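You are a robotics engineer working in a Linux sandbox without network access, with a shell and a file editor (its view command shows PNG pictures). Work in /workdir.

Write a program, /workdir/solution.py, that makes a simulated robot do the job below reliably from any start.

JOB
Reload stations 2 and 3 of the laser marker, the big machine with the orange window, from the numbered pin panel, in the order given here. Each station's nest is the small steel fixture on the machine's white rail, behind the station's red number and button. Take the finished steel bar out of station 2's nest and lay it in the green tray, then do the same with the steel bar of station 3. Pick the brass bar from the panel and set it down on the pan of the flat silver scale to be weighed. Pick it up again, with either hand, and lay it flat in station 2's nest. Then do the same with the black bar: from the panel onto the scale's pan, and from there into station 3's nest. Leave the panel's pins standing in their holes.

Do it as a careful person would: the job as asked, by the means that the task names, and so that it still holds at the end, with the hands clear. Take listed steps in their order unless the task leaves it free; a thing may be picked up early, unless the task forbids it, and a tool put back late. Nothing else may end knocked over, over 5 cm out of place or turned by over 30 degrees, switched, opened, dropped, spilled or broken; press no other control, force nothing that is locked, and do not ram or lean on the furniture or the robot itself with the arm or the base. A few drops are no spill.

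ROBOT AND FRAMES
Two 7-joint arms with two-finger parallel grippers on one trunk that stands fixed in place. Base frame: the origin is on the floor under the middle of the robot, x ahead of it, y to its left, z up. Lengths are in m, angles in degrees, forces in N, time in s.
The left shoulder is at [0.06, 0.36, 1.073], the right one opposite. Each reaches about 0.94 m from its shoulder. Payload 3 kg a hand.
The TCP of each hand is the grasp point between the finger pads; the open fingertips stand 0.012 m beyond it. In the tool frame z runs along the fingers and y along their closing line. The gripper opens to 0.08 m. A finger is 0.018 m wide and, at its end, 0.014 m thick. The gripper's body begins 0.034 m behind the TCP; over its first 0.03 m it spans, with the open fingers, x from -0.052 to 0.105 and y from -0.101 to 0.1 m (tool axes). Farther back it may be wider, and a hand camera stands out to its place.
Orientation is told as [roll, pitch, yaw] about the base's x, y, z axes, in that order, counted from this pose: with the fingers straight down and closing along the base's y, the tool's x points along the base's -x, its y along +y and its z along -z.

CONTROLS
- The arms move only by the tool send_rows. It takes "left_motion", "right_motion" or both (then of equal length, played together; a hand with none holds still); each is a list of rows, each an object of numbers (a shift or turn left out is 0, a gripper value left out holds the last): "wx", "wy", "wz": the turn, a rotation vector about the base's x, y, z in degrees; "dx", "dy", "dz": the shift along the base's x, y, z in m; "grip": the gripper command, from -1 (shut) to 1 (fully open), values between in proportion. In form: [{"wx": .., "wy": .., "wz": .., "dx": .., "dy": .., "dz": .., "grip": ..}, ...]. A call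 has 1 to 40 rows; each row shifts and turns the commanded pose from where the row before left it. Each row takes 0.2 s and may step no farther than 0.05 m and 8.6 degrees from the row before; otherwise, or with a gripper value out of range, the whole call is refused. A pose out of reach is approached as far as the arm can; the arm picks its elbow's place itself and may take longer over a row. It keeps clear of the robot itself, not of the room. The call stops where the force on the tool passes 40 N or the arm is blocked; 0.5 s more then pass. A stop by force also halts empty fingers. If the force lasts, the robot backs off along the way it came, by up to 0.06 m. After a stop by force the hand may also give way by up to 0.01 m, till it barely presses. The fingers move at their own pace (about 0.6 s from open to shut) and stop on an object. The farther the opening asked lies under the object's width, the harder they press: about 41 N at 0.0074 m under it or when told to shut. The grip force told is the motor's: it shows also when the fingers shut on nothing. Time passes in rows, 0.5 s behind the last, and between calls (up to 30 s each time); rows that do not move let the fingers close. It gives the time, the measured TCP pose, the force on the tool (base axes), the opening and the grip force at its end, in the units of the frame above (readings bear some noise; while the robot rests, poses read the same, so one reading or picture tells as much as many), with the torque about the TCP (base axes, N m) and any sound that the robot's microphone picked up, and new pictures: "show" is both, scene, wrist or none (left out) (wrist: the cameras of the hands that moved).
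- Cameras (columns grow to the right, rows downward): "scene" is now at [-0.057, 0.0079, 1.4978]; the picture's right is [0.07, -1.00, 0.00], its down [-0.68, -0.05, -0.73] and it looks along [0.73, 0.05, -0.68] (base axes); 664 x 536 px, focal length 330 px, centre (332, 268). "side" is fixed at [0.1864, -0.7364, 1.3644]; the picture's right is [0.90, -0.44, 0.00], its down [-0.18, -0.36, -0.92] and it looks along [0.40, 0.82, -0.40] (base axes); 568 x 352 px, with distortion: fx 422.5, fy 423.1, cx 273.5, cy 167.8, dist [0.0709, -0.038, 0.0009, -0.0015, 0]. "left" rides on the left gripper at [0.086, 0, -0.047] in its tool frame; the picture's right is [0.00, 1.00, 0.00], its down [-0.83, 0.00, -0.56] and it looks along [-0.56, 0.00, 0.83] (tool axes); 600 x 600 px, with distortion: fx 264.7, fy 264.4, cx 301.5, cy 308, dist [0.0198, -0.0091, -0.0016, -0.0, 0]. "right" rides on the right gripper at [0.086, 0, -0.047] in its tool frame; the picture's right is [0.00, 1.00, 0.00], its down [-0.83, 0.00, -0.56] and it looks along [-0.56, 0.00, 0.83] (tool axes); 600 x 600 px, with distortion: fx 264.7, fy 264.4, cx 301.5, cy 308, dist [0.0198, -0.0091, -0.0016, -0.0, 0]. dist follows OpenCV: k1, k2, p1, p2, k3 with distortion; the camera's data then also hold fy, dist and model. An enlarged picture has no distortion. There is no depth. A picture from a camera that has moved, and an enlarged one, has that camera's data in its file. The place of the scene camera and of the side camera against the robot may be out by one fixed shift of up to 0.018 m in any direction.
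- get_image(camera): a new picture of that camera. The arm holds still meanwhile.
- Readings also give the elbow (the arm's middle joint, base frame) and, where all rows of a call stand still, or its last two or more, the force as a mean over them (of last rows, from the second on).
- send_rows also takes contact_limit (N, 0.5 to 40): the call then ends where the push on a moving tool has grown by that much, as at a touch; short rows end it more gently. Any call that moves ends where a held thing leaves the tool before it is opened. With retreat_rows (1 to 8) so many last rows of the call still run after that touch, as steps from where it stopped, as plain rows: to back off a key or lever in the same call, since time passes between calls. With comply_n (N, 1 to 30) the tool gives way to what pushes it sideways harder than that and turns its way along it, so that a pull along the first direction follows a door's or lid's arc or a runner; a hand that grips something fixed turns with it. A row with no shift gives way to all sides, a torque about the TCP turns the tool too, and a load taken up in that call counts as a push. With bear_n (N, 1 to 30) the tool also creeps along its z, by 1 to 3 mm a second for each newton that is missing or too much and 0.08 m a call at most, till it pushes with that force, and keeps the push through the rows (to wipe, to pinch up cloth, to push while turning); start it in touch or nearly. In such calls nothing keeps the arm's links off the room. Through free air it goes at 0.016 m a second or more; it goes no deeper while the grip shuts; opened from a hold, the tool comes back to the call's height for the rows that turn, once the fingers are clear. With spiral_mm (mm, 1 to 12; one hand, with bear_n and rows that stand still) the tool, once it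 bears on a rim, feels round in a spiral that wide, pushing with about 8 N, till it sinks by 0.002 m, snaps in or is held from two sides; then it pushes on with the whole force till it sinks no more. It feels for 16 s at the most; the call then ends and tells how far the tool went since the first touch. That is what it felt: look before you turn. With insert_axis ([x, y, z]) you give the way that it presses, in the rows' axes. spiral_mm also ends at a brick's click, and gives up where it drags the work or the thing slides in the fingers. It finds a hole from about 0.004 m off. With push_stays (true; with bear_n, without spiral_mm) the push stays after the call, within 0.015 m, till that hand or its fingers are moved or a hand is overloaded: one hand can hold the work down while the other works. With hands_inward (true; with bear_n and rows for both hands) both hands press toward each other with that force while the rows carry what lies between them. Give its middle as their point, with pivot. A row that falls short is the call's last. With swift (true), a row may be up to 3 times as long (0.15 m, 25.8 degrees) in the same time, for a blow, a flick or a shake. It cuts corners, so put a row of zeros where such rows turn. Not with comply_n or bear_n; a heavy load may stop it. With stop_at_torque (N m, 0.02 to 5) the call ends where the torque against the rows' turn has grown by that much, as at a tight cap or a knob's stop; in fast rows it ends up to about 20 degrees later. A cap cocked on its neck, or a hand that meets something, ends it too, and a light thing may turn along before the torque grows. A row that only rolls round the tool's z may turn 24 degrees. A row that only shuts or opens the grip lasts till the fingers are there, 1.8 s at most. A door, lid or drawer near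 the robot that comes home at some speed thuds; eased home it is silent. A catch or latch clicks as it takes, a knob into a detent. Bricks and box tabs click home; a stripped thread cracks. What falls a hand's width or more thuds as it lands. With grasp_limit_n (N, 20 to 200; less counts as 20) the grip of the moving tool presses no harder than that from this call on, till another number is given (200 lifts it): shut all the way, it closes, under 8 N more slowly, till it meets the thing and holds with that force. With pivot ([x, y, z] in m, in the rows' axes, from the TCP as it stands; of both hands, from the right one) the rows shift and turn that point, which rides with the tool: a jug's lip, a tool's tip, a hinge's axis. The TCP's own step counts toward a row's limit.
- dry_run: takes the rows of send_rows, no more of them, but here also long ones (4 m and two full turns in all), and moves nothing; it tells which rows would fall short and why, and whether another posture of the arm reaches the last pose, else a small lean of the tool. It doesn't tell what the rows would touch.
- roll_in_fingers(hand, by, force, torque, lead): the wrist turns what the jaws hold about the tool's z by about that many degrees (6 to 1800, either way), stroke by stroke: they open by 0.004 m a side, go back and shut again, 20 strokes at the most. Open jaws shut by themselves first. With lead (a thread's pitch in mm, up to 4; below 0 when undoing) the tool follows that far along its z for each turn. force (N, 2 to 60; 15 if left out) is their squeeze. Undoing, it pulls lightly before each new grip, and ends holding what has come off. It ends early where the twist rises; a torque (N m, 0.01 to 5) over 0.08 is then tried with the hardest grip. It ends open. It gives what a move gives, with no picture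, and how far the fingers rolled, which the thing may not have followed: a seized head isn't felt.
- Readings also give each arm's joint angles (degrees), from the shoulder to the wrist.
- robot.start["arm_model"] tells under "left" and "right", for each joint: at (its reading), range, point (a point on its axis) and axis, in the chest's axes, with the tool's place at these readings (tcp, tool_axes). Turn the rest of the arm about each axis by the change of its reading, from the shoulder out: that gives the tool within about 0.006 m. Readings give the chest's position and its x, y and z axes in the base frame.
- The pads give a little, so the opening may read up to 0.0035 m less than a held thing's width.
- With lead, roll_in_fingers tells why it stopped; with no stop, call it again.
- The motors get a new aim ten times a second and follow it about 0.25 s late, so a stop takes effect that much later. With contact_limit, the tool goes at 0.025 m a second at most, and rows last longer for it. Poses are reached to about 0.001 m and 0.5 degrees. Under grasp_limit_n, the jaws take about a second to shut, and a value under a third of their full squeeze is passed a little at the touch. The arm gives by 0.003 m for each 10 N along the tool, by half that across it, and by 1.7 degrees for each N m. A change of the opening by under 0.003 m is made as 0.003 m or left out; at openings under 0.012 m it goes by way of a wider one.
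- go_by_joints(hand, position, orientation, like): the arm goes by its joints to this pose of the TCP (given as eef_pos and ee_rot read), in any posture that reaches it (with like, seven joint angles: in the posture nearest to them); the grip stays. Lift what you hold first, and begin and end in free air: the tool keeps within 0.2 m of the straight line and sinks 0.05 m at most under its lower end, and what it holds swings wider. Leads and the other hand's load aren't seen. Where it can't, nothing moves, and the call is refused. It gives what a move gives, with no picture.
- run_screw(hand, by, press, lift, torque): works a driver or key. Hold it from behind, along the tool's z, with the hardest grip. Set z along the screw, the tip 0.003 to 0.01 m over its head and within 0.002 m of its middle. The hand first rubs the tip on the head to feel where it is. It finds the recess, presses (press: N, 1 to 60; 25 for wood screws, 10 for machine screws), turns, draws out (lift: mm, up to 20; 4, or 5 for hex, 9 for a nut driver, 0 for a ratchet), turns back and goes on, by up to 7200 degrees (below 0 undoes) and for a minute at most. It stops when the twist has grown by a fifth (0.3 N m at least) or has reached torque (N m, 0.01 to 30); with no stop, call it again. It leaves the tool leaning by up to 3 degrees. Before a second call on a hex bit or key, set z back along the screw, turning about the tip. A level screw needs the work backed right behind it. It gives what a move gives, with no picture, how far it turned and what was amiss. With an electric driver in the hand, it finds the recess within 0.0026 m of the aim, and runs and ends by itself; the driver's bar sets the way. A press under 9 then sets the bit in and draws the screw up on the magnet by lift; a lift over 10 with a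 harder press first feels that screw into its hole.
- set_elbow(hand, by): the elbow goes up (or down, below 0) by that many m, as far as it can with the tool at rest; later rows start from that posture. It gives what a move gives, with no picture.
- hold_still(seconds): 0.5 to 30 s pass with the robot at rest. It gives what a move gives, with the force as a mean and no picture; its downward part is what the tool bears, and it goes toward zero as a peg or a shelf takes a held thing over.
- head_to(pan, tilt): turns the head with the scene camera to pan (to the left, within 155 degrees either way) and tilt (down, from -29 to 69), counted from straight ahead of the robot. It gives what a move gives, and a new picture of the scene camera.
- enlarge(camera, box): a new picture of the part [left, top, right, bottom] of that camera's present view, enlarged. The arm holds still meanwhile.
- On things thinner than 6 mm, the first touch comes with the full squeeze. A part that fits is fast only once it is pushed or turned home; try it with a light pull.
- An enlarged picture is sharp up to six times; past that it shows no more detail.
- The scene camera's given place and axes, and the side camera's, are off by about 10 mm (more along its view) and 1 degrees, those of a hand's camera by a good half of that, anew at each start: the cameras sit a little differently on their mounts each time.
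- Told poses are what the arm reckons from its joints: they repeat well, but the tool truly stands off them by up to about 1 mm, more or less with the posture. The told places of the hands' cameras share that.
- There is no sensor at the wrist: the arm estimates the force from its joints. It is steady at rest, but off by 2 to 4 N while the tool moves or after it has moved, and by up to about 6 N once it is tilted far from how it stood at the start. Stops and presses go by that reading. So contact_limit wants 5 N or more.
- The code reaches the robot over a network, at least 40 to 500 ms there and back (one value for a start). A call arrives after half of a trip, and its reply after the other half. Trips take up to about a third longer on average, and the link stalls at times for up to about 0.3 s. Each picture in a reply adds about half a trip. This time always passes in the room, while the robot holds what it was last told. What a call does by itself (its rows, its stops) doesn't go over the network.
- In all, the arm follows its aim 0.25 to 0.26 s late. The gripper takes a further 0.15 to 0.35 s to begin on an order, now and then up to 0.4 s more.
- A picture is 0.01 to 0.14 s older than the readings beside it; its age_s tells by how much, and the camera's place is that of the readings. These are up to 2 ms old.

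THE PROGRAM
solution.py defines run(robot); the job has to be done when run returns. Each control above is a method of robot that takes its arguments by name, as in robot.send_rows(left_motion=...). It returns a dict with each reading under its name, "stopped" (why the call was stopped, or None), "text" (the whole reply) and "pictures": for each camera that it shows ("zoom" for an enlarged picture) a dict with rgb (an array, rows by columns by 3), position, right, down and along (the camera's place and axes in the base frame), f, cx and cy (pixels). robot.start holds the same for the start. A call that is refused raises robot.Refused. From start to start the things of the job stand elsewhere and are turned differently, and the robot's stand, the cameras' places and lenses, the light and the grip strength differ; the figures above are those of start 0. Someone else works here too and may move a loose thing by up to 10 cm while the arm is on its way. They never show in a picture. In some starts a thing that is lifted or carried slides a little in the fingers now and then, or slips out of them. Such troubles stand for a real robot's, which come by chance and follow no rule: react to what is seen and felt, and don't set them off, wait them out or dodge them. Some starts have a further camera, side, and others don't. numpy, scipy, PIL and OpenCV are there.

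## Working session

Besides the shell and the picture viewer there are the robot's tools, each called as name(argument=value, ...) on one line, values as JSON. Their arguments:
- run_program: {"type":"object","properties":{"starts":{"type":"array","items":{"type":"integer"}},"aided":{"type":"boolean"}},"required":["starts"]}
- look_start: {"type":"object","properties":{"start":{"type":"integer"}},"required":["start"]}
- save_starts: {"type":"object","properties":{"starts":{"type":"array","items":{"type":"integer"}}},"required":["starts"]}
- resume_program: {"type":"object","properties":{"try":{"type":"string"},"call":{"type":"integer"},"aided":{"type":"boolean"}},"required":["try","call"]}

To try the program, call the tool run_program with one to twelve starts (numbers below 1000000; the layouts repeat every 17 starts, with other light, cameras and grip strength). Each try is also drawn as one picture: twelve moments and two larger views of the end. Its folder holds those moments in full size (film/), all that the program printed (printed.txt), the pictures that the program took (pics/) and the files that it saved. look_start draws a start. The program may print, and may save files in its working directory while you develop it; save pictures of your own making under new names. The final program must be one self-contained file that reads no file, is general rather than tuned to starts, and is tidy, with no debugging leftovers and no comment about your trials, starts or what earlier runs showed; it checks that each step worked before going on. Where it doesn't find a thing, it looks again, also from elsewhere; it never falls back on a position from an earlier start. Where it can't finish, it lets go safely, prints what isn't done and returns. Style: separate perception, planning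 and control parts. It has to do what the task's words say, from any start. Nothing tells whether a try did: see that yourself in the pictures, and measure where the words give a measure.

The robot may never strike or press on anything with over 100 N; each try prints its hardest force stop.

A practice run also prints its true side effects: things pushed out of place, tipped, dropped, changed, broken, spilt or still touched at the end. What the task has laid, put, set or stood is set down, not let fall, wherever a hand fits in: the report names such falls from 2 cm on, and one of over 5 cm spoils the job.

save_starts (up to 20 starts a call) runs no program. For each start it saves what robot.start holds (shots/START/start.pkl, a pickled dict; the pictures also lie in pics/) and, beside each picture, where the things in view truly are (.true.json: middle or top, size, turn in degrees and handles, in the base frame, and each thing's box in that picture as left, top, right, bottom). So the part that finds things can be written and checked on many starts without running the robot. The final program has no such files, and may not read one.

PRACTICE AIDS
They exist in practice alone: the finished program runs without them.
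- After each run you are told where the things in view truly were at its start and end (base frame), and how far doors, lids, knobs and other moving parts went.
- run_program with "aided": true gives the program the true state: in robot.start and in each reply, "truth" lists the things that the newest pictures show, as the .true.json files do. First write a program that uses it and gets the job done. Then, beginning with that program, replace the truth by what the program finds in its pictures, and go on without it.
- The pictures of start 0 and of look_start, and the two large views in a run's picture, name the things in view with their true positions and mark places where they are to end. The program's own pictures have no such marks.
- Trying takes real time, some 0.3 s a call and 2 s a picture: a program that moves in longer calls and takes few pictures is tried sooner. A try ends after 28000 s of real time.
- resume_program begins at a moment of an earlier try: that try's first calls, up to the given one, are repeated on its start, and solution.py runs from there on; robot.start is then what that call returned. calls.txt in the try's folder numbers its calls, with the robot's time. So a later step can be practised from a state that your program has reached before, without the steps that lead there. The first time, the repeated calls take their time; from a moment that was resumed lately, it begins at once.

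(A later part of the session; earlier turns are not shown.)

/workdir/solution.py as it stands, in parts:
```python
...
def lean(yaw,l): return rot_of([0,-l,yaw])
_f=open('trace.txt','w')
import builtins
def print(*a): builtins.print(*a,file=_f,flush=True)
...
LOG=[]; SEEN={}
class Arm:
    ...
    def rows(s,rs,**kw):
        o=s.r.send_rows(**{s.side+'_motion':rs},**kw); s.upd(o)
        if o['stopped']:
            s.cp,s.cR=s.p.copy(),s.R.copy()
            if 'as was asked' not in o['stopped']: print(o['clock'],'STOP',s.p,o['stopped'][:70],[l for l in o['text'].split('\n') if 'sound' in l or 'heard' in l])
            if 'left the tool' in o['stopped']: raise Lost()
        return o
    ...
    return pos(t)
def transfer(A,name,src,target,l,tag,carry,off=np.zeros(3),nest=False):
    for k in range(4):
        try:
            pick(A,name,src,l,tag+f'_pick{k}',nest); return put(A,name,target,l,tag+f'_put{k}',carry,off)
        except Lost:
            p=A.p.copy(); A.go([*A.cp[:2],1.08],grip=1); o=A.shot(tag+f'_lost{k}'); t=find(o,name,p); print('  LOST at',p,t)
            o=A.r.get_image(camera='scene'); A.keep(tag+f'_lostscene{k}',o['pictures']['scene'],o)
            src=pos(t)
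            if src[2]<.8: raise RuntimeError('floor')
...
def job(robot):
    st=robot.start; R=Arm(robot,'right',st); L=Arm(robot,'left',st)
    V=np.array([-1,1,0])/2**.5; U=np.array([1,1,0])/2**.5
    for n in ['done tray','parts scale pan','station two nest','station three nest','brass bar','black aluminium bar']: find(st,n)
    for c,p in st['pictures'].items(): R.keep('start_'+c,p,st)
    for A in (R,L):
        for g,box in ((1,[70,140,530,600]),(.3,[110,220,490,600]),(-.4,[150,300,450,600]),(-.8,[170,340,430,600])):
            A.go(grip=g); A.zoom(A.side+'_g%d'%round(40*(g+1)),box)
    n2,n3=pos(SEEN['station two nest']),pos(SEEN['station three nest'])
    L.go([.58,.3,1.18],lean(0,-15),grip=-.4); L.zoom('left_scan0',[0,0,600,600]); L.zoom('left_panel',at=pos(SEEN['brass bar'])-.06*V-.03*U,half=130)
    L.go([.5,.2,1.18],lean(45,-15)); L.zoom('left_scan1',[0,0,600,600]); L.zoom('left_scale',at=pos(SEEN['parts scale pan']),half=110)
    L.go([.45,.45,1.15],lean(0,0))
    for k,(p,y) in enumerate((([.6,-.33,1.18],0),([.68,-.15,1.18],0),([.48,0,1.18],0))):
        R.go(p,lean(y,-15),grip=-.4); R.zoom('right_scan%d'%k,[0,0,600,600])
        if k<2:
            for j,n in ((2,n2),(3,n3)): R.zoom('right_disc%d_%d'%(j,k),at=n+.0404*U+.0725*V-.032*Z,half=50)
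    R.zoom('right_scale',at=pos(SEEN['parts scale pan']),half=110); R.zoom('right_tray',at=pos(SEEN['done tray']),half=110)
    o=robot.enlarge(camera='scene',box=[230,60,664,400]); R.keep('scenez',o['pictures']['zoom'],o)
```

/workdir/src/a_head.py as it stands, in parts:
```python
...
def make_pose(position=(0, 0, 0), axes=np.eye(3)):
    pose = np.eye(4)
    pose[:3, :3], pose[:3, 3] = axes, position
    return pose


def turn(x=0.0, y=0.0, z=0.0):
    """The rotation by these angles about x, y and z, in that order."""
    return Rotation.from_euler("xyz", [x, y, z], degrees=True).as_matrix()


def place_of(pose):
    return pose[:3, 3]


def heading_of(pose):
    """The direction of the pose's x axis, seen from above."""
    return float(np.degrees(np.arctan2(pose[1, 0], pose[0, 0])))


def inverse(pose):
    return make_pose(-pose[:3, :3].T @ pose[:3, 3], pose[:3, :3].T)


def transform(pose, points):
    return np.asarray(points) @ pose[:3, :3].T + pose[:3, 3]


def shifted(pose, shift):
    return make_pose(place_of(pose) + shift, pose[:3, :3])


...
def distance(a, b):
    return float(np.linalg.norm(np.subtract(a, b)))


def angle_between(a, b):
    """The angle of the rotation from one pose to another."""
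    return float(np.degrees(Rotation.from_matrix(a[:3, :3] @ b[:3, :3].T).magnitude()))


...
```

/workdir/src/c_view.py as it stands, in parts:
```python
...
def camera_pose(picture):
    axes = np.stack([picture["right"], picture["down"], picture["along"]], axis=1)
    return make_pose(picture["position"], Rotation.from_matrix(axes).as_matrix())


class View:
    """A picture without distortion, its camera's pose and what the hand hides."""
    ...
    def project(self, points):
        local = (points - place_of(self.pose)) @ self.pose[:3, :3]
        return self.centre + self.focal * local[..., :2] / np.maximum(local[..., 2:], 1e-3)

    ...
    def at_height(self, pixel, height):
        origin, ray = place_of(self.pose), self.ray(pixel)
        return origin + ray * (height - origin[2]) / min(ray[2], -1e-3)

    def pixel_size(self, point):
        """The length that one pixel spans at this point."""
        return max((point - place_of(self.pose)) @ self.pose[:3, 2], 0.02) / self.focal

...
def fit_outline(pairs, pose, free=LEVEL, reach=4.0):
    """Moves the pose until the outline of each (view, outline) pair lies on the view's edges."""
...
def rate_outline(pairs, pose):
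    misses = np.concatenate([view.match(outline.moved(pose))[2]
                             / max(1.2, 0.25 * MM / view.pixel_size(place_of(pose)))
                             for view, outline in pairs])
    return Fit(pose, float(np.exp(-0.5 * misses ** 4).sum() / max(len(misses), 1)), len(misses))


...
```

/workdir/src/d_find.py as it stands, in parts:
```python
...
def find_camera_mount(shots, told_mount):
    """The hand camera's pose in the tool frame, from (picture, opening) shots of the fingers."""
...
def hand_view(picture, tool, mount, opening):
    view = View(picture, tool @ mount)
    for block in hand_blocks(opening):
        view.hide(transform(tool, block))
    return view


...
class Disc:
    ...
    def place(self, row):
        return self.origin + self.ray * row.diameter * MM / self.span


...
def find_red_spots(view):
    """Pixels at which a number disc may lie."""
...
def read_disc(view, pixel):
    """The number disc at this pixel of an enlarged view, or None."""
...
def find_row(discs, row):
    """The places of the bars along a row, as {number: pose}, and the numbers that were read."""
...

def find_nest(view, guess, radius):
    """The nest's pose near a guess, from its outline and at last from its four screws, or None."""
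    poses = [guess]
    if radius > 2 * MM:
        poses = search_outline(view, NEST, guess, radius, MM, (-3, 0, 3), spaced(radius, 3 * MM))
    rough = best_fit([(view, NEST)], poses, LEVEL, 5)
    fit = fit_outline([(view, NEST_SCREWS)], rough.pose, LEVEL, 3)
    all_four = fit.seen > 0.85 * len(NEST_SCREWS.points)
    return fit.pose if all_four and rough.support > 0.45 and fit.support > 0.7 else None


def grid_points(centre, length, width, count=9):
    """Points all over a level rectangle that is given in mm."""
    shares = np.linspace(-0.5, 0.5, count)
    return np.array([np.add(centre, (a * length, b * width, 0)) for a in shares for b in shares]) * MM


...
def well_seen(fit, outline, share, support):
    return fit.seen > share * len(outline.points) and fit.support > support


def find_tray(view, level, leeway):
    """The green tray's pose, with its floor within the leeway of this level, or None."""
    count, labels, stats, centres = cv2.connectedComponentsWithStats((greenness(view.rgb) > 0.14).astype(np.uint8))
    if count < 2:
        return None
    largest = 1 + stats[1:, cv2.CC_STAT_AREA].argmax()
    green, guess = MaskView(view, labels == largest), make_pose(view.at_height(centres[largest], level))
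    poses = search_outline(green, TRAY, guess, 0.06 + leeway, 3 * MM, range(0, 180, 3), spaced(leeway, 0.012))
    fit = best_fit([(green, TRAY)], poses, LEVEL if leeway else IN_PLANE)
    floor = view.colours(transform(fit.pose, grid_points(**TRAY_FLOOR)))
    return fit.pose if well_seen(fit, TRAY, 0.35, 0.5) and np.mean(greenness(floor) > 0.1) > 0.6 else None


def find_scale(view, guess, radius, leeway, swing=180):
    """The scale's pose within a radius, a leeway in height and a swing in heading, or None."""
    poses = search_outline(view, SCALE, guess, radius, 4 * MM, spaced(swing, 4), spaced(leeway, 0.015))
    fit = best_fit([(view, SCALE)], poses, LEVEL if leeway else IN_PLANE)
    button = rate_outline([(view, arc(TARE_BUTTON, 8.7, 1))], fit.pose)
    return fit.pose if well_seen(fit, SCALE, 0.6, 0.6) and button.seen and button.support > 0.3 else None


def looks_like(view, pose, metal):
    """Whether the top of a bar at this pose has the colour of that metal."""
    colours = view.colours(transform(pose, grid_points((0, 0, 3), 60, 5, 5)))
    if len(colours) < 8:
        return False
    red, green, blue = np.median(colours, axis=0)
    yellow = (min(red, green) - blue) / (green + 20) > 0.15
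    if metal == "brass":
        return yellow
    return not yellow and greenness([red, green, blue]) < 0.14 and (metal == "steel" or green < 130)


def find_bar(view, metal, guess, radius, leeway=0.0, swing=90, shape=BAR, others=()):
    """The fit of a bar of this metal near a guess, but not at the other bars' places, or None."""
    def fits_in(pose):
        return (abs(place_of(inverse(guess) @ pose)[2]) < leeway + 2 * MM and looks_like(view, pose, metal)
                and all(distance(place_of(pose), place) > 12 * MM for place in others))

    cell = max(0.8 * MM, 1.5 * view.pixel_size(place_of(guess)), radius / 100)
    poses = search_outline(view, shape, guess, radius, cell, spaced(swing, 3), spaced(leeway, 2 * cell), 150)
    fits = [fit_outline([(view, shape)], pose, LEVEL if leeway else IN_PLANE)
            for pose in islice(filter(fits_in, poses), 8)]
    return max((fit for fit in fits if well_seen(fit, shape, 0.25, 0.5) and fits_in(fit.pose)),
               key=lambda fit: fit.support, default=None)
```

```bash
cd /workdir; python3 - <<'E'
s=open('src/d_find.py').read()
s=s.replace("well_seen(fit, TRAY, 0.35, 0.5)","well_seen(fit, TRAY, 0.3, 0.6)")
s=s.replace('''    button = rate_outline([(view, arc(TARE_BUTTON, 8.7, 1))], fit.pose)
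    return fit.pose if well_seen(fit, SCALE, 0.6, 0.6) and button.seen and button.support > 0.3 else None
''','''    tilted = fit_outline([(view, SCALE)], fit.pose, ANY_WAY)
    button = rate_outline([(view, arc(TARE_BUTTON, 8.7, 1))], tilted.pose)
    is_scale = well_seen(tilted, SCALE, 0.6, 0.65) and button.support > 0.3 and tilted.pose[2, 2] > 0.995
    return fit.pose if is_scale else None
''')
s=s.replace('''    if metal == "brass":
        return yellow
''','''    if metal == "brass":
        return yellow or min(red, green) > 245  # glare washes its colour out
''')
s+='''def find_held_bar(view, expected):
    """The pose of a bar between the pads, which may have slid from where it is expected, or None."""
    slides = [shifted(expected, -drop * MM * UP) for drop in range(0, 9, 2)]
    fits = [fit_outline([(view, BAR)], pose, LEVEL) for pose in slides]
    fits = [fit for fit in fits if well_seen(fit, BAR, 0.2, 0.5)]
    best = max(fits, key=lambda fit: fit.support - 15 * distance(place_of(fit.pose), place_of(expected)),
               default=None)
    return best and best.pose


'''
open('src/d_find.py','w').write(s)
E
cat > src/e_plan.py <<'E'
# ----------------------------------------------------------------------------
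# Planning
# ----------------------------------------------------------------------------

FINGER_GAP = 0.025      # the opening with which the fingers go down beside a bar
LOOK_HEIGHT = 0.10      # of the TCP over a thing, for a wide look
HOVER_HEIGHT = 0.035    # of the TCP over a thing, for a close look
CARRY_HEIGHT = 0.045    # of the TCP over the highest place on the way
LEANS = (0, 4, 8, 12, 16)

# Where the hands wait, and from where they look over the work area: hand, TCP, heading.
REST = {"left": (0.46, 0.45, 1.14), "right": (0.52, -0.33, 1.12)}
SURVEY = [
    ("left", (0.58, 0.30, 1.18), 0),
    ("right", (0.64, -0.28, 1.18), 0),
    ("right", (0.48, 0.00, 1.18), 0),
    ("left", (0.50, 0.20, 1.18), 45),
    ("right", (0.58, -0.18, 1.20), 45),
    ("right", (0.50, -0.40, 1.18), -20),
    ("left", (0.56, 0.45, 1.18), -20),
    ("left", (0.60, 0.10, 1.20), 0),
    ("right", (0.45, -0.12, 1.16), 20),
]

# From where a hand looks at a thing, in turn: shifts along the hand's heading, to its left and up.
OUTLOOKS = np.array([(0, 0, 0), (0, 0.03, 0.03), (-0.03, 0, 0.06), (-0.04, 0.06, 0.10), (0, -0.02, 0.12)])


def hand_pose(position, heading, lean=0.0):
    """Fingers down and closing across the heading, with their tips leaning toward it."""
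    return make_pose(position, turn(y=-lean, z=heading) @ FINGERS_DOWN)


def nearest_heading(pose, heading):
    """Of a bar's two headings, the one that is nearer to this."""
    return heading + (heading_of(pose) - heading + 90) % 180 - 90


def over(pose, height, heading, lean):
    """The hand at this height over a bar's pose, ready to close on it."""
    return hand_pose(place_of(pose) + height * UP, nearest_heading(pose, heading), lean)


def outlooks(tool):
    axes = turn(z=heading_of(tool) + 180)
    return [shifted(tool, axes @ shift) for shift in OUTLOOKS]


def tip_height(tool):
    """The height of the lowest corner of the fingertips."""
    return transform(tool, np.array([(9, 0, 12), (-9, 0, 12)]) * MM)[:, 2].min()


def lying_on(surface, x=0.0, y=0.0):
    """The pose of a bar that lies at this spot of a surface, along its x axis."""
    return surface @ make_pose((x, y, BAR_SIZE[2] * MM / 2))


def lies_within(bar, surface, length, width):
    """Whether a bar lies flat on a surface, wholly inside this size in mm."""
    corners = transform(inverse(surface) @ bar, grid_points((0, 0, -3), *BAR_SIZE[:2], 2)) / MM
    return bool((np.abs(corners) < (length / 2, width / 2, 4.5)).all())


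def is_seated(bar, nest):
    """Whether a bar lies between a nest's guides and stops."""
    return lies_within(bar, nest, 76, 15.8)


E
cat > src/f_control.py <<'E'
# ----------------------------------------------------------------------------
# Control
# ----------------------------------------------------------------------------

class Trouble(Exception):
    """A step can't be done."""


class Slipped(Trouble):
    """The bar has left the fingers."""


class Blocked(Trouble):
    """The hand has met something or has fallen short of its aim."""


def rows_for(start, end, step=0.035):
    shift = place_of(end) - place_of(start)
    twist = Rotation.from_matrix(end[:3, :3] @ start[:3, :3].T).as_rotvec(degrees=True)
    count = max(1, int(np.ceil(max(np.linalg.norm(shift) / step, np.linalg.norm(twist) / 8))))
    return count * [dict(zip(("dx", "dy", "dz", "wx", "wy", "wz"), (np.r_[shift, twist] / count).tolist()))]


class Arm:
    """One arm with its gripper and its camera."""

    def __init__(self, robot, side):
        self.robot, self.side = robot, side
        self.read(robot.start)
        self.aim = self.tool    # the commanded pose, from which rows are counted
        self.mount = None       # the camera's pose in the tool frame
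        self.load = None        # the held bar's pose in the tool frame

    def read(self, reply):
        self.tool = make_pose(reply[f"{self.side}_eef_pos"], turn(*reply[f"{self.side}_ee_rot"]) @ FINGERS_DOWN)
        self.opening = reply[f"{self.side}_opening"]

    def send(self, rows, **limits):
        """Plays the rows and tells whether they were stopped by a force."""
        stopped = None
        while rows and not stopped:
            reply = self.robot.send_rows(**{f"{self.side}_motion": rows[:40]}, **limits)
            self.read(reply)
            rows, stopped = rows[40:], reply["stopped"]
        if stopped:
            self.aim = self.tool
        if self.load is not None and (self.opening < 0.003 or "left the tool" in (stopped or "")):
            self.load = None
            raise Slipped("the bar slipped out of the fingers")
        return bool(stopped)

    def move(self, pose, step=0.035, exact=False):
        """Goes straight to a pose. An exact move also makes up for the present lag of the arm."""
        for start in (self.tool if exact else self.aim, None):
            rows = rows_for(self.tool if start is None else start, pose, step)
            self.aim = pose
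            if self.send(rows):
                raise Blocked("the hand met something")
            if distance(place_of(self.tool), place_of(pose)) < 0.004 and angle_between(self.tool, pose) < 3:
                return
        self.aim = self.tool
        raise Blocked("the hand can't reach its aim")

    def rise_to(self, height):
        if place_of(self.aim)[2] < height:
            self.move(shifted(self.aim, (height - place_of(self.aim)[2]) * UP), step=0.02)

    def travel(self, pose, height):
        """Goes to a pose by a way that runs level, no lower than this height."""
        self.rise_to(height)
        self.move(shifted(pose, max(height - place_of(pose)[2], 0) * UP))
        if place_of(pose)[2] < height:
            self.move(pose, step=0.02)

    def come_down(self, pose, heights):
        """Goes down over a pose in stages, each of which mends the miss of the one before."""
        for height in heights:
            self.move(shifted(pose, height * UP), step=0.006, exact=True)

    def touch(self, depth):
        """Feels straight down, by this depth at most, and tells whether it met something."""
        start, self.aim = self.aim, shifted(self.aim, -depth * UP)
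        return self.send(rows_for(start, self.aim, MM), contact_limit=6)

    def open_to(self, opening):
        self.load = None
        self.send([{"grip": opening / 0.04 - 1}])

    def can_reach(self, pose):
        reply = self.robot.dry_run(**{f"{self.side}_motion": rows_for(self.aim, pose)})
        return "fall short" not in reply["text"]

    def picture(self, box):
        return self.robot.enlarge(camera=self.side, box=[int(edge) for edge in box])["pictures"]["zoom"]

    def look(self, point=None, span=0.0):
        """The hand camera's whole view, or its part that spans this much around a point."""
        camera = self.robot.start["pictures"][self.side]
        size = np.array(np.shape(camera["rgb"])[1::-1])
        box = [0, 0, *size]
        if point is not None:
            whole = View(camera, self.tool @ self.mount)
            half = np.clip(span / whole.pixel_size(point), size.min() / 6, size.min()) // 2
            centre = np.clip(whole.project(point), half, size - half).astype(int)
            box = [*(centre - half), *(centre + half)]
        return hand_view(self.picture(box), self.tool, self.mount, self.opening)

    def calibrate(self):
        """Finds the camera's true place on the hand from the look of the fingers."""
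        for swing in (0, 30, -30):
            self.move(make_pose(place_of(self.aim), turn(z=swing) @ self.aim[:3, :3]))
            shots = []
            for opening, box in ((0.08, (70, 140, 530, 600)), (FINGER_GAP, (150, 300, 450, 600))):
                self.open_to(opening)
                shots.append((self.picture(box), self.opening))
            self.mount = find_camera_mount(shots, inverse(self.tool) @ camera_pose(shots[-1][0]))
            if self.mount is not None:
                return
        raise Trouble(f"the {self.side} camera doesn't show the fingers")

    def rest(self):
        self.travel(hand_pose(REST[self.side], 0), REST[self.side][2] - 0.04)


E
cat > src/g_job.py <<'E'
# ----------------------------------------------------------------------------
# The job
# ----------------------------------------------------------------------------

ATTEMPTS = 5


@dataclass
class Bar:
    metal: str
    pose: np.ndarray = None


class Job:
    """The steps of the job, and what is known of the work area."""

    def __init__(self, robot):
        self.robot = robot
        self.arms = {side: Arm(robot, side) for side in ("left", "right")}
        self.left, self.right = self.arms.values()
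        self.nests, self.slots, self.leans = {}, {}, {}
        self.tray = self.scale = None
        self.bars = []

    def steps(self):
        brass, black = Bar("brass"), Bar("black")
        return [
            ("find the stations, the panel, the tray and the scale", self.survey),
            ("lay the steel bar of station 2 in the tray", partial(self.unload, 2, 0.035)),
            ("lay the steel bar of station 3 in the tray", partial(self.unload, 3, -0.035)),
            ("weigh the brass bar", partial(self.weigh, brass)),
            ("lay the brass bar in station 2", partial(self.reload, brass, 2)),
            ("weigh the black bar", partial(self.weigh, black)),
            ("lay the black bar in station 3", partial(self.reload, black, 3)),
        ]

    @property
    def heading(self):
        """The hands work along the rail, pointing away from the robot."""
        return nearest_heading(self.nests[2], 0)

    def safe_height(self, arm):
        highest = self.slots[1] if arm is self.left else self.nests[2]
        return place_of(highest)[2] + CARRY_HEIGHT

    # Looking

    def survey(self):
        for arm in self.arms.values():
            arm.calibrate()
        discs = []
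        for side, position, heading in SURVEY:
            arm = self.arms[side]
            arm.move(hand_pose(position, heading, -15))
            view = arm.look()
            discs += self.read_discs(arm, view)
            self.nests, stations_read = find_row(discs, RAIL)
            self.slots, _ = find_row(discs, PANEL)
            if discs:
                level = np.median([disc.place(RAIL)[2] for disc in discs]) - 0.03
                if self.tray is None:
                    self.tray = find_tray(view, level, 0.08)
                if self.scale is None:
                    self.scale = find_scale(view, make_pose(view.at_height(view.centre, level)), 0.3, 0.08)
            if side == "left":
                arm.rest()
            found = self.slots and self.tray is not None and self.scale is not None
            if found and {2, 3} <= stations_read:
                break
            arm.rest()
        if not (found and self.nests):
            raise Trouble("the rail, the panel, the tray or the scale is not in sight")

    @staticmethod
    def read_discs(arm, view):
        discs = []
        for spot in find_red_spots(view):
            point = place_of(view.pose) + 0.3 * view.ray(spot)
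            close = arm.look(point)
            discs.append(read_disc(close, close.project(point)))
        return [disc for disc in discs if disc]

    def seek(self, arm, tool, find, name):
        """Looks from this pose of the hand, and then from others, until find gives something."""
        for outlook in outlooks(tool):
            if arm.can_reach(outlook):
                arm.travel(outlook, self.safe_height(arm))
                found = find()
                if found is not None:
                    return found
        raise Trouble(f"{name} is not in sight")

    def look_at_nest(self, station, radius):
        guess = self.nests[station]
        return find_nest(self.right.look(place_of(guess), 0.085 + 2 * radius), guess, radius)

    def locate_nest(self, station):
        """Chooses the least lean with which the hand reaches a nest, and finds the nest from there."""
        arm, nest = self.right, self.nests[station]
        beyond = nest @ make_pose((0.03, -0.01, 0))
        self.leans[station] = next((lean for lean in LEANS if arm.can_reach(
            over(beyond, LOOK_HEIGHT, self.heading, lean))), LEANS[-1])
        self.nests[station] = self.seek(
            arm, over(nest, LOOK_HEIGHT, self.heading, self.leans[station]),
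            partial(self.look_at_nest, station, 0.018), f"the nest of station {station}")

    def locate_tray(self, arm, tool):
        level = place_of(self.tray)[2]
        tray = self.seek(arm, tool, lambda: find_tray(arm.look(), level, 0.012), "the tray")
        self.tray = make_pose(place_of(tray), turn(z=nearest_heading(tray, heading_of(self.tray))))

    def locate_scale(self, arm, tool):
        self.scale = self.seek(arm, tool, lambda: find_scale(arm.look(), self.scale, 0.13, 0.015, 40), "the scale")

    def other_places(self, bar):
        return [place_of(other.pose) for other in self.bars if other is not bar]

    def locate_bar(self, arm, bar, lean, radius=0.13):
        def find():
            return find_bar(arm.look(), bar.metal, bar.pose, radius, others=self.other_places(bar))

        tool = over(bar.pose, LOOK_HEIGHT, self.heading, lean)
        bar.pose = self.seek(arm, tool, find, f"the {bar.metal} bar").pose

    def look_closely(self, arm, bar, radius, leeway):
        """Whether the bar is seen near its pose, which is then brought up to date."""
        view = arm.look(place_of(bar.pose), 0.08 + 2 * radius)
        fit = find_bar(view, bar.metal, bar.pose, radius, leeway, swing=9)
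        if fit:
            bar.pose = fit.pose
        return bool(fit)

    def look_at_load(self, arm):
        expected = arm.tool @ arm.load
        held = find_held_bar(arm.look(place_of(expected), 0.065), expected)
        if held is not None:
            arm.load = inverse(arm.tool) @ held

    # Picking up

    def close_on(self, arm, bar):
        arm.open_to(0)
        if not 0.009 < arm.opening < 0.015:
            arm.open_to(FINGER_GAP)
            return False
        arm.load = inverse(arm.tool) @ bar.pose
        return True

    def pick_from_nest(self, bar, station):
        """The fingers reach into the nest's gap, and so get a deep hold."""
        arm, lean = self.right, self.leans[station]
        tool = over(self.nests[station], HOVER_HEIGHT + 0.012, self.heading, lean)
        nest = self.nests[station] = self.seek(
            arm, tool, partial(self.look_at_nest, station, 0.003), f"the nest of station {station}")
        bar.pose = nest
        if not self.look_closely(arm, bar, 0.002, 0):
            bar.pose = nest
        grasp = over(nest, 0.003, self.heading, lean)
        arm.come_down(grasp, (0.030, 0.020))
        arm.touch(0.020)
        return place_of(arm.tool)[2] < place_of(grasp)[2] + 0.004 and self.close_on(arm, bar)

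    def pick_from_flat(self, arm, bar, lean):
        """The fingertips feel their way down to the surface, to hold the bar by its whole height."""
        self.locate_bar(arm, bar, lean)
        arm.move(over(bar.pose, HOVER_HEIGHT, self.heading, lean), step=0.02)
        if not self.look_closely(arm, bar, 0.008, 0.004):
            return False
        grasp = over(bar.pose, 0, self.heading, lean)
        surface = place_of(bar.pose)[2] - BAR_SIZE[2] * MM / 2
        arm.come_down(shifted(grasp, (surface - tip_height(grasp)) * UP), (0.016, 0.009))
        if not arm.touch(0.016) or tip_height(arm.tool) > surface + 0.004:
            return False
        bar.pose = shifted(bar.pose, (tip_height(arm.tool) - surface) * UP)
        if not self.close_on(arm, bar):
            return False
        self.look_at_load(arm)
        return True

    # Setting down

    def set_down(self, arm, bar, target):
        """Lowers the bar until it or the fingertips touch, lets go and looks where it lies."""
        tool = target @ inverse(arm.load)
        clearance = place_of(target)[2] - BAR_SIZE[2] * MM / 2 - tip_height(tool)
        arm.move(shifted(tool, (max(clearance, 0) + 0.012) * UP), step=0.02)
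        if not arm.touch(0.026):
            raise Blocked("there is nothing under the bar to set it on")
        bar.pose = arm.tool @ arm.load
        bar.pose[2, 3] = min(bar.pose[2, 3], tip_height(arm.tool) + BAR_SIZE[2] * MM / 2)
        arm.open_to(FINGER_GAP)
        arm.rise_to(place_of(bar.pose)[2] + HOVER_HEIGHT + 0.01)
        return self.look_closely(arm, bar, 0.008, 0.004)

    def carried_to(self, arm, spot, height):
        """The hand's pose with the held bar level over a spot."""
        bar = make_pose(place_of(spot), turn(z=nearest_heading(spot, heading_of(arm.tool @ arm.load))))
        tool = bar @ inverse(arm.load)
        return bar, shifted(tool, (height - place_of(tool)[2]) * UP)

    def put_in_tray(self, arm, bar, offset):
        self.locate_tray(arm, self.carried_to(arm, lying_on(self.tray, y=offset), self.safe_height(arm))[1])
        target, tool = self.carried_to(arm, lying_on(self.tray, y=offset), self.safe_height(arm))
        arm.move(tool)
        return self.set_down(arm, bar, target)

    def put_on_scale(self, arm, bar):
        self.locate_scale(arm, self.carried_to(arm, lying_on(self.scale), self.safe_height(arm))[1])
        target, tool = self.carried_to(arm, lying_on(self.scale), self.safe_height(arm))
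        arm.move(tool)
        return self.set_down(arm, bar, target)

    def put_in_nest(self, bar, station):
        arm = self.right
        for attempt in range(ATTEMPTS):
            nest = self.nests[station]
            _, tool = self.carried_to(arm, nest @ make_pose((0.02, 0, 0)), place_of(nest)[2] + 0.036)
            nest = self.nests[station] = self.seek(
                arm, tool, partial(self.look_at_nest, station, 0.003), f"the nest of station {station}")
            self.look_at_load(arm)
            tool = self.carried_to(arm, nest, 0)[0] @ inverse(arm.load)
            arm.come_down(tool, (0.022, 0.014, 0.008))
            if arm.touch(0.014) and place_of(arm.tool)[2] < place_of(tool)[2] + 0.002:
                break
        else:
            raise Trouble(f"the bar doesn't go down into the nest of station {station}")
        arm.open_to(FINGER_GAP)
        arm.rise_to(place_of(nest)[2] + HOVER_HEIGHT + 0.012)
        again = self.look_at_nest(station, 0.003)
        bar.pose = nest if again is None else again
        nest = bar.pose
        return self.look_closely(arm, bar, 0.002, 0) and is_seated(bar.pose, nest)

    # The steps

    def unload(self, station, offset):
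        self.locate_nest(station)
        bar = Bar("steel", self.nests[station])
        self.bars.append(bar)
        for attempt in range(ATTEMPTS):
            if self.pick_from_nest(bar, station) and self.put_in_tray(self.right, bar, offset):
                return
        raise Trouble("x")

    def weigh(self, bar):
        self.right.rest()
        bar.pose = self.slots[4]
        self.locate_bar(self.left, bar, 0, 0.2)
        self.bars.append(bar)
        for attempt in range(ATTEMPTS):
            if self.pick_from_flat(self.left, bar, 0) and self.put_on_scale(self.left, bar):
                self.left.rest()
                self.robot.hold_still(seconds=2)
                return
        raise Trouble("x")

    def reload(self, bar, station):
        for attempt in range(ATTEMPTS):
            if self.pick_from_flat(self.right, bar, self.leans[station]) and self.put_in_nest(bar, station):
                return
        raise Trouble("x")

    def finish(self):
        for arm in self.arms.values():
            arm.rest()


def run(robot):
    job = Job(robot)
    steps = job.steps()
    try:
        while steps:
            steps[0][1]()
            steps.pop(0)
    except (Trouble, robot.Refused) as trouble:
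        print(f"Stopped: {trouble}. Not done: " + "; ".join(name for name, _ in steps) + ".")
    job.finish()
E
cat > dev/recorder.py <<'E'


# ---- development recorder ----
import pickle, time, traceback, builtins
np.set_printoptions(precision=1,suppress=True,linewidth=200)
_f=open('trace.txt','w'); LOG=[]; S=dict(clock=0,depth=0,truth=[],calls=0,job=None)
def log(*a): builtins.print('%6.1f %3d'%(S['clock'],S['calls']),' '*S['depth'],*a,file=_f,flush=True)
def _fmt(x):
    if isinstance(x,np.ndarray) and x.shape==(4,4): return '(%.1f %.1f %.1f h%.1f)'%(*(x[:3,3]*1e3),heading_of(x))
    if isinstance(x,Fit): return '%s s%.2f n%d'%(_fmt(x.pose),x.support,x.seen)
    if isinstance(x,Bar): return x.metal+_fmt(x.pose)
    if isinstance(x,Arm): return x.side
    if isinstance(x,(int,float,str,bool,np.bool_,type(None))): return str(round(x,4) if isinstance(x,float) else x)
    return ''
def _vs(pose,names):
    c=[t for t in S['truth'] if any(n in t['name'] for n in names) and 'button' not in t['name'] and 'marked' not in t['name'] and t['name']!='parts scale']
    if not c or pose is None: return ''
    pos=lambda t:np.array(t.get('centre',t.get('top')))+([0,0,.003] if 'nest' in t['name'] else 0)
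    t=min(c,key=lambda t:distance(pos(t),pose[:3,3]))
    return 'ERR %s %.1f tilt %s'%((pose[:3,3]-pos(t))@turn(z=45)*1e3,(heading_of(pose)-t['yaw']+90+90)%180-90,t.get('tilt'))
class Rec:
    def __init__(s,r): s.r=r; s.start=r.start; s.Refused=r.Refused
    def __getattr__(s,n):
        def f(**k):
            o=getattr(s.r,n)(**k); S['calls']+=1; S['clock']=o.get('clock',S['clock'])
            if o.get('truth'): S['truth']=o['truth']
            if o.get('stopped') and 'as was asked' not in o['stopped']: log('STOP',o['stopped'][:80])
            for l in o['text'].split('\n'):
                if 'heard' in l: log('HEARD',l[:80])
            return o
        return f
def _wrap(owner,name,after=None,enter=False):
    fn=owner[name] if isinstance(owner,dict) else getattr(owner,name,None)
    if fn is None: return
    def g(*a,**k):
        args=' '.join(_fmt(x) for x in a).strip()
        if enter: log('>',name,args); S['depth']+=1
        try: r=fn(*a,**k)
        except Exception as e:
            if enter: S['depth']-=1
            log('!',name,repr(e)); raise
        if enter: S['depth']-=1
        log('<' if enter else '-',name,'' if enter or after else args,'=',_fmt(r),after(r,*a) if after else ''); return r
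    if isinstance(owner,dict): owner[name]=g
    else: setattr(owner,name,g)
_G=globals(); _p=lambda r:r.pose if isinstance(r,Fit) else r
_wrap(_G,'find_nest',lambda r,*a:'#%d '%(len(LOG)-1)+_vs(r,['nest']))
_wrap(_G,'find_tray',lambda r,*a:'#%d '%(len(LOG)-1)+_vs(r,['done tray']))
_wrap(_G,'find_scale',lambda r,*a:'#%d '%(len(LOG)-1)+_vs(r,['scale pan']))
_wrap(_G,'find_bar',lambda r,*a:'#%d '%(len(LOG)-1)+_vs(_p(r),[' bar']))
_wrap(_G,'find_held_bar',lambda r,v,e:'#%d '%(len(LOG)-1)+_vs(r,[' bar'])+('' if r is None else ' shift %s'%((r-e)[:3,3]@turn(z=45)*1e3)))
_wrap(Arm,'touch',lambda r,a,d:'%s tips %.1f'%(_fmt(a.tool),tip_height(a.tool)*1e3))
_wrap(Arm,'come_down',lambda r,a,p,h:'miss %s %.2f goal %s'%(((a.tool-p)[:3,3]-h[-1]*UP)@turn(z=45)*1e3,angle_between(a.tool,p),_fmt(p)))
_wrap(Job,'close_on',lambda r,j,a,b:'open %.4f'%a.opening)
_wrap(Job,'locate_nest',lambda r,j,s:'lean %s'%j.leans)
for n in [n for n in vars(Job) if n.split('_')[0] in('survey','unload','weigh','reload','pick','put','finish','recover','tip','search','transfer')]: _wrap(Job,n,enter=True)
_look=Arm.look
def look(s,*a,**k):
    v=_look(s,*a,**k)
    LOG.append(dict(png=cv2.imencode('.png',v.rgb,[cv2.IMWRITE_PNG_COMPRESSION,1])[1],f=v.focal,c=v.centre+.5,tool=s.tool,mount=s.mount,open=s.opening,load=s.load,side=s.side,truth=S['truth'],clock=S['clock'])); return v
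Arm.look=look
_run=run
def run(robot):
    try: _run(Rec(robot))
    except Exception: log(traceback.format_exc()); builtins.print('CRASH')
    finally: pickle.dump(LOG,open('views.pkl','wb'))
E
cat > build.sh <<'E'
#!/bin/sh
cd /workdir; cat src/[a-y]_*.py > solution.py; [ "$1" = dev ] && cat dev/recorder.py >> solution.py; python3 -c "import ast;ast.parse(open('solution.py').read())"; wc -l solution.py
E
chmod +x build.sh; ./build.sh dev
```

```text
1205 solution.py
```

run_program(starts=[3,4], aided=true)

```text
start 3: the program ran to its end; ended at 241 s after 219 calls; force stops 0; side effects: none; picture: runs/010_start3/film.png
truly, at the start (base frame, m): steel bar middle [0.858, -0.16, 0.921], turned 135.0 degrees; done tray top [0.36, 0.121, 0.879], turned 135.0 degrees; steel bar middle [0.681, -0.337, 0.921], turned 135.0 degrees; brass bar middle [0.722, 0.388, 0.965], turned 135.0 degrees; parts scale pan top [0.539, 0.19, 0.894], turned -135.0 degrees; station two nest top [0.858, -0.16, 0.918], turned 135.0 degrees; black aluminium bar middle [0.672, 0.439, 0.965], turned 135.0 degrees; station three nest top [0.681, -0.337, 0.918], turned 135.0 degrees; locating pin middle [0.646, 0.428, 0.963], turned 135.0 degrees; locating pin middle [0.661, 0.413, 0.963], turned 135.0 degrees; locating pin middle [0.696, 0.378, 0.963], turned 135.0 degrees; locating pin middle [0.683, 0.465, 0.963], turned 135.0 degrees; locating pin middle [0.698, 0.45, 0.963], turned 135.0 degrees; locating pin middle [0.711, 0.362, 0.963], turned 135.0 degrees; locating pin middle [0.733, 0.414, 0.963], turned 135.0 degrees; locating pin middle [0.748, 0.399, 0.963], turned 135.0 degrees
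truly, at the end (base frame, m): steel bar middle [0.338, 0.146, 0.882], turned 140.0 degrees; done tray top [0.362, 0.12, 0.879], turned 135.0 degrees; steel bar middle [0.387, 0.094, 0.882], turned 135.0 degrees; brass bar middle [0.857, -0.161, 0.921], turned 135.0 degrees; parts scale pan top [0.54, 0.188, 0.894], turned -135.0 degrees; station two nest top [0.858, -0.16, 0.918], turned 135.0 degrees; black aluminium bar middle [0.541, 0.187, 0.897], turned 136.0 degrees; station three nest top [0.681, -0.337, 0.918], turned 135.0 degrees; station three button flap middle [0.613, -0.282, 0.893], turned to -0.0 degrees (shut 0.0, open 115.0); station three start button middle [0.618, -0.287, 0.891], slid to -0.0 (shut 0.0, open 0.004); locating pin middle [0.646, 0.428, 0.963], turned 135.0 degrees; locating pin middle [0.661, 0.413, 0.963], turned 135.0 degrees; station four button flap middle [0.436, -0.459, 0.893], turned to -0.0 degrees (shut 0.0, open 115.0); station four start button middle [0.441, -0.464, 0.891], slid to -0.0 (shut 0.0, open 0.004); locating pin middle [0.683, 0.465, 0.963], turned 135.0 degrees; station three upper jaw middle [0.732, -0.388, 0.931], slid to -0.0 (shut 0.0, open 0.004)
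truly, parts that move: parts scale tare button slides from 0 (shut) to 2 (open) mm: -0 at the start, -0 to -0 on the way, -0 at the end; station three upper jaw slides from 0 (shut) to 4 (open) mm: -0 at the start, -0 to -0 on the way, -0 at the end; station three button flap turns from 0 (shut) to 115 (open) degrees: -0 at the start, -0 to -0 on the way, -0 at the end; station three start button slides from 0 (shut) to 4 (open) mm: -0 at the start, -0 to -0 on the way, -0 at the end; station two upper jaw slides from 0 (shut) to 4 (open) mm: -0 at the start, -0 to -0 on the way, -0 at the end; station two lower jaw slides from 0 (shut) to 4 (open) mm: -0 at the start, -0 to -0 on the way, -0 at the end; station two start button slides from 0 (shut) to 4 (open) mm: -0 at the start, -0 to -0 on the way, -0 at the end; station two button flap turns from 0 (shut) to 115 (open) degrees: -0 at the start, -0 to -0 on the way, -0 at the end
Stopped: x. Not done: lay the black bar in station 3.

start 4: the program ran to its end; ended at 243 s after 199 calls; force stops 0; side effects: none; picture: runs/010_start4/film.png
truly, at the start (base frame, m): steel bar middle [0.823, -0.196, 0.921], turned 135.0 degrees; done tray top [0.421, -0.031, 0.879], turned 135.0 degrees; steel bar middle [0.646, -0.372, 0.921], turned 135.0 degrees; brass bar middle [0.687, 0.353, 0.965], turned 135.0 degrees; parts scale pan top [0.601, 0.037, 0.894], turned -135.0 degrees; station two nest top [0.823, -0.196, 0.918], turned 135.0 degrees; black aluminium bar middle [0.636, 0.404, 0.965], turned 135.0 degrees; station three nest top [0.646, -0.372, 0.918], turned 135.0 degrees; locating pin middle [0.661, 0.342, 0.963], turned 135.0 degrees; locating pin middle [0.676, 0.327,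 0.963], turned 135.0 degrees; locating pin middle [0.625, 0.378, 0.963], turned 135.0 degrees; locating pin middle [0.61, 0.393, 0.963], turned 135.0 degrees; station three button flap middle [0.577, -0.317, 0.893], turned to -0.0 degrees (shut 0.0, open 115.0); locating pin middle [0.711, 0.292, 0.963], turned 135.0 degrees; station three start button middle [0.583, -0.322, 0.891], slid to -0.0 (shut 0.0, open 0.004); locating pin middle [0.727, 0.277, 0.963], turned 135.0 degrees
truly, at the end (base frame, m): steel bar middle [0.397, -0.005, 0.882], turned 136.0 degrees; done tray top [0.423, -0.033, 0.879], turned 135.0 degrees; steel bar middle [0.448, -0.056, 0.882], turned 135.0 degrees; brass bar middle [0.823, -0.196, 0.921], turned 135.0 degrees; parts scale pan top [0.601, 0.037, 0.894], turned -135.0 degrees; station two nest top [0.823, -0.196, 0.918], turned 135.0 degrees; black aluminium bar middle [0.646, -0.372, 0.921], turned 135.0 degrees; station three nest top [0.646, -0.372, 0.918], turned 135.0 degrees; station three button flap middle [0.577, -0.317, 0.893], turned to -0.0 degrees (shut 0.0, open 115.0); station three start button middle [0.583, -0.322, 0.891], slid to -0.0 (shut 0.0, open 0.004); locating pin middle [0.61, 0.393, 0.963], turned 135.0 degrees; locating pin middle [0.625, 0.378, 0.963], turned 135.0 degrees; locating pin middle [0.647, 0.43, 0.963], turned 135.0 degrees; locating pin middle [0.662, 0.415, 0.963], turned 135.0 degrees; station three upper jaw middle [0.697, -0.423, 0.931], slid to -0.0 (shut 0.0, open 0.004); locating pin middle [0.661, 0.342, 0.963], turned 135.0 degrees
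truly, parts that move: station three button flap turns from 0 (shut) to 115 (open) degrees: -0 at the start, -0 to -0 on the way, -0 at the end; station three start button slides from 0 (shut) to 4 (open) mm: -0 at the start, -0 to -0 on the way, -0 at the end; station three upper jaw slides from 0 (shut) to 4 (open) mm: -0 at the start, -0 to -0 on the way, -0 at the end; station two upper jaw slides from 0 (shut) to 4 (open) mm: -0 at the start, -0 to -0 on the way, -0 at the end; station two lower jaw slides from 0 (shut) to 4 (open) mm: -0 at the start, -0 to -0 on the way, -0 at the end; station two start button slides from 0 (shut) to 4 (open) mm: -0 at the start, -0 to -0 on the way, -0 at the end; station two button flap turns from 0 (shut) to 115 (open) degrees: -0 at the start, -0 to -0 on the way, -0 at the end; station two swivel head turns from 0 (shut) to 180 (open) degrees: 0 at the start, 0 to 0 on the way, 0 at the end
```

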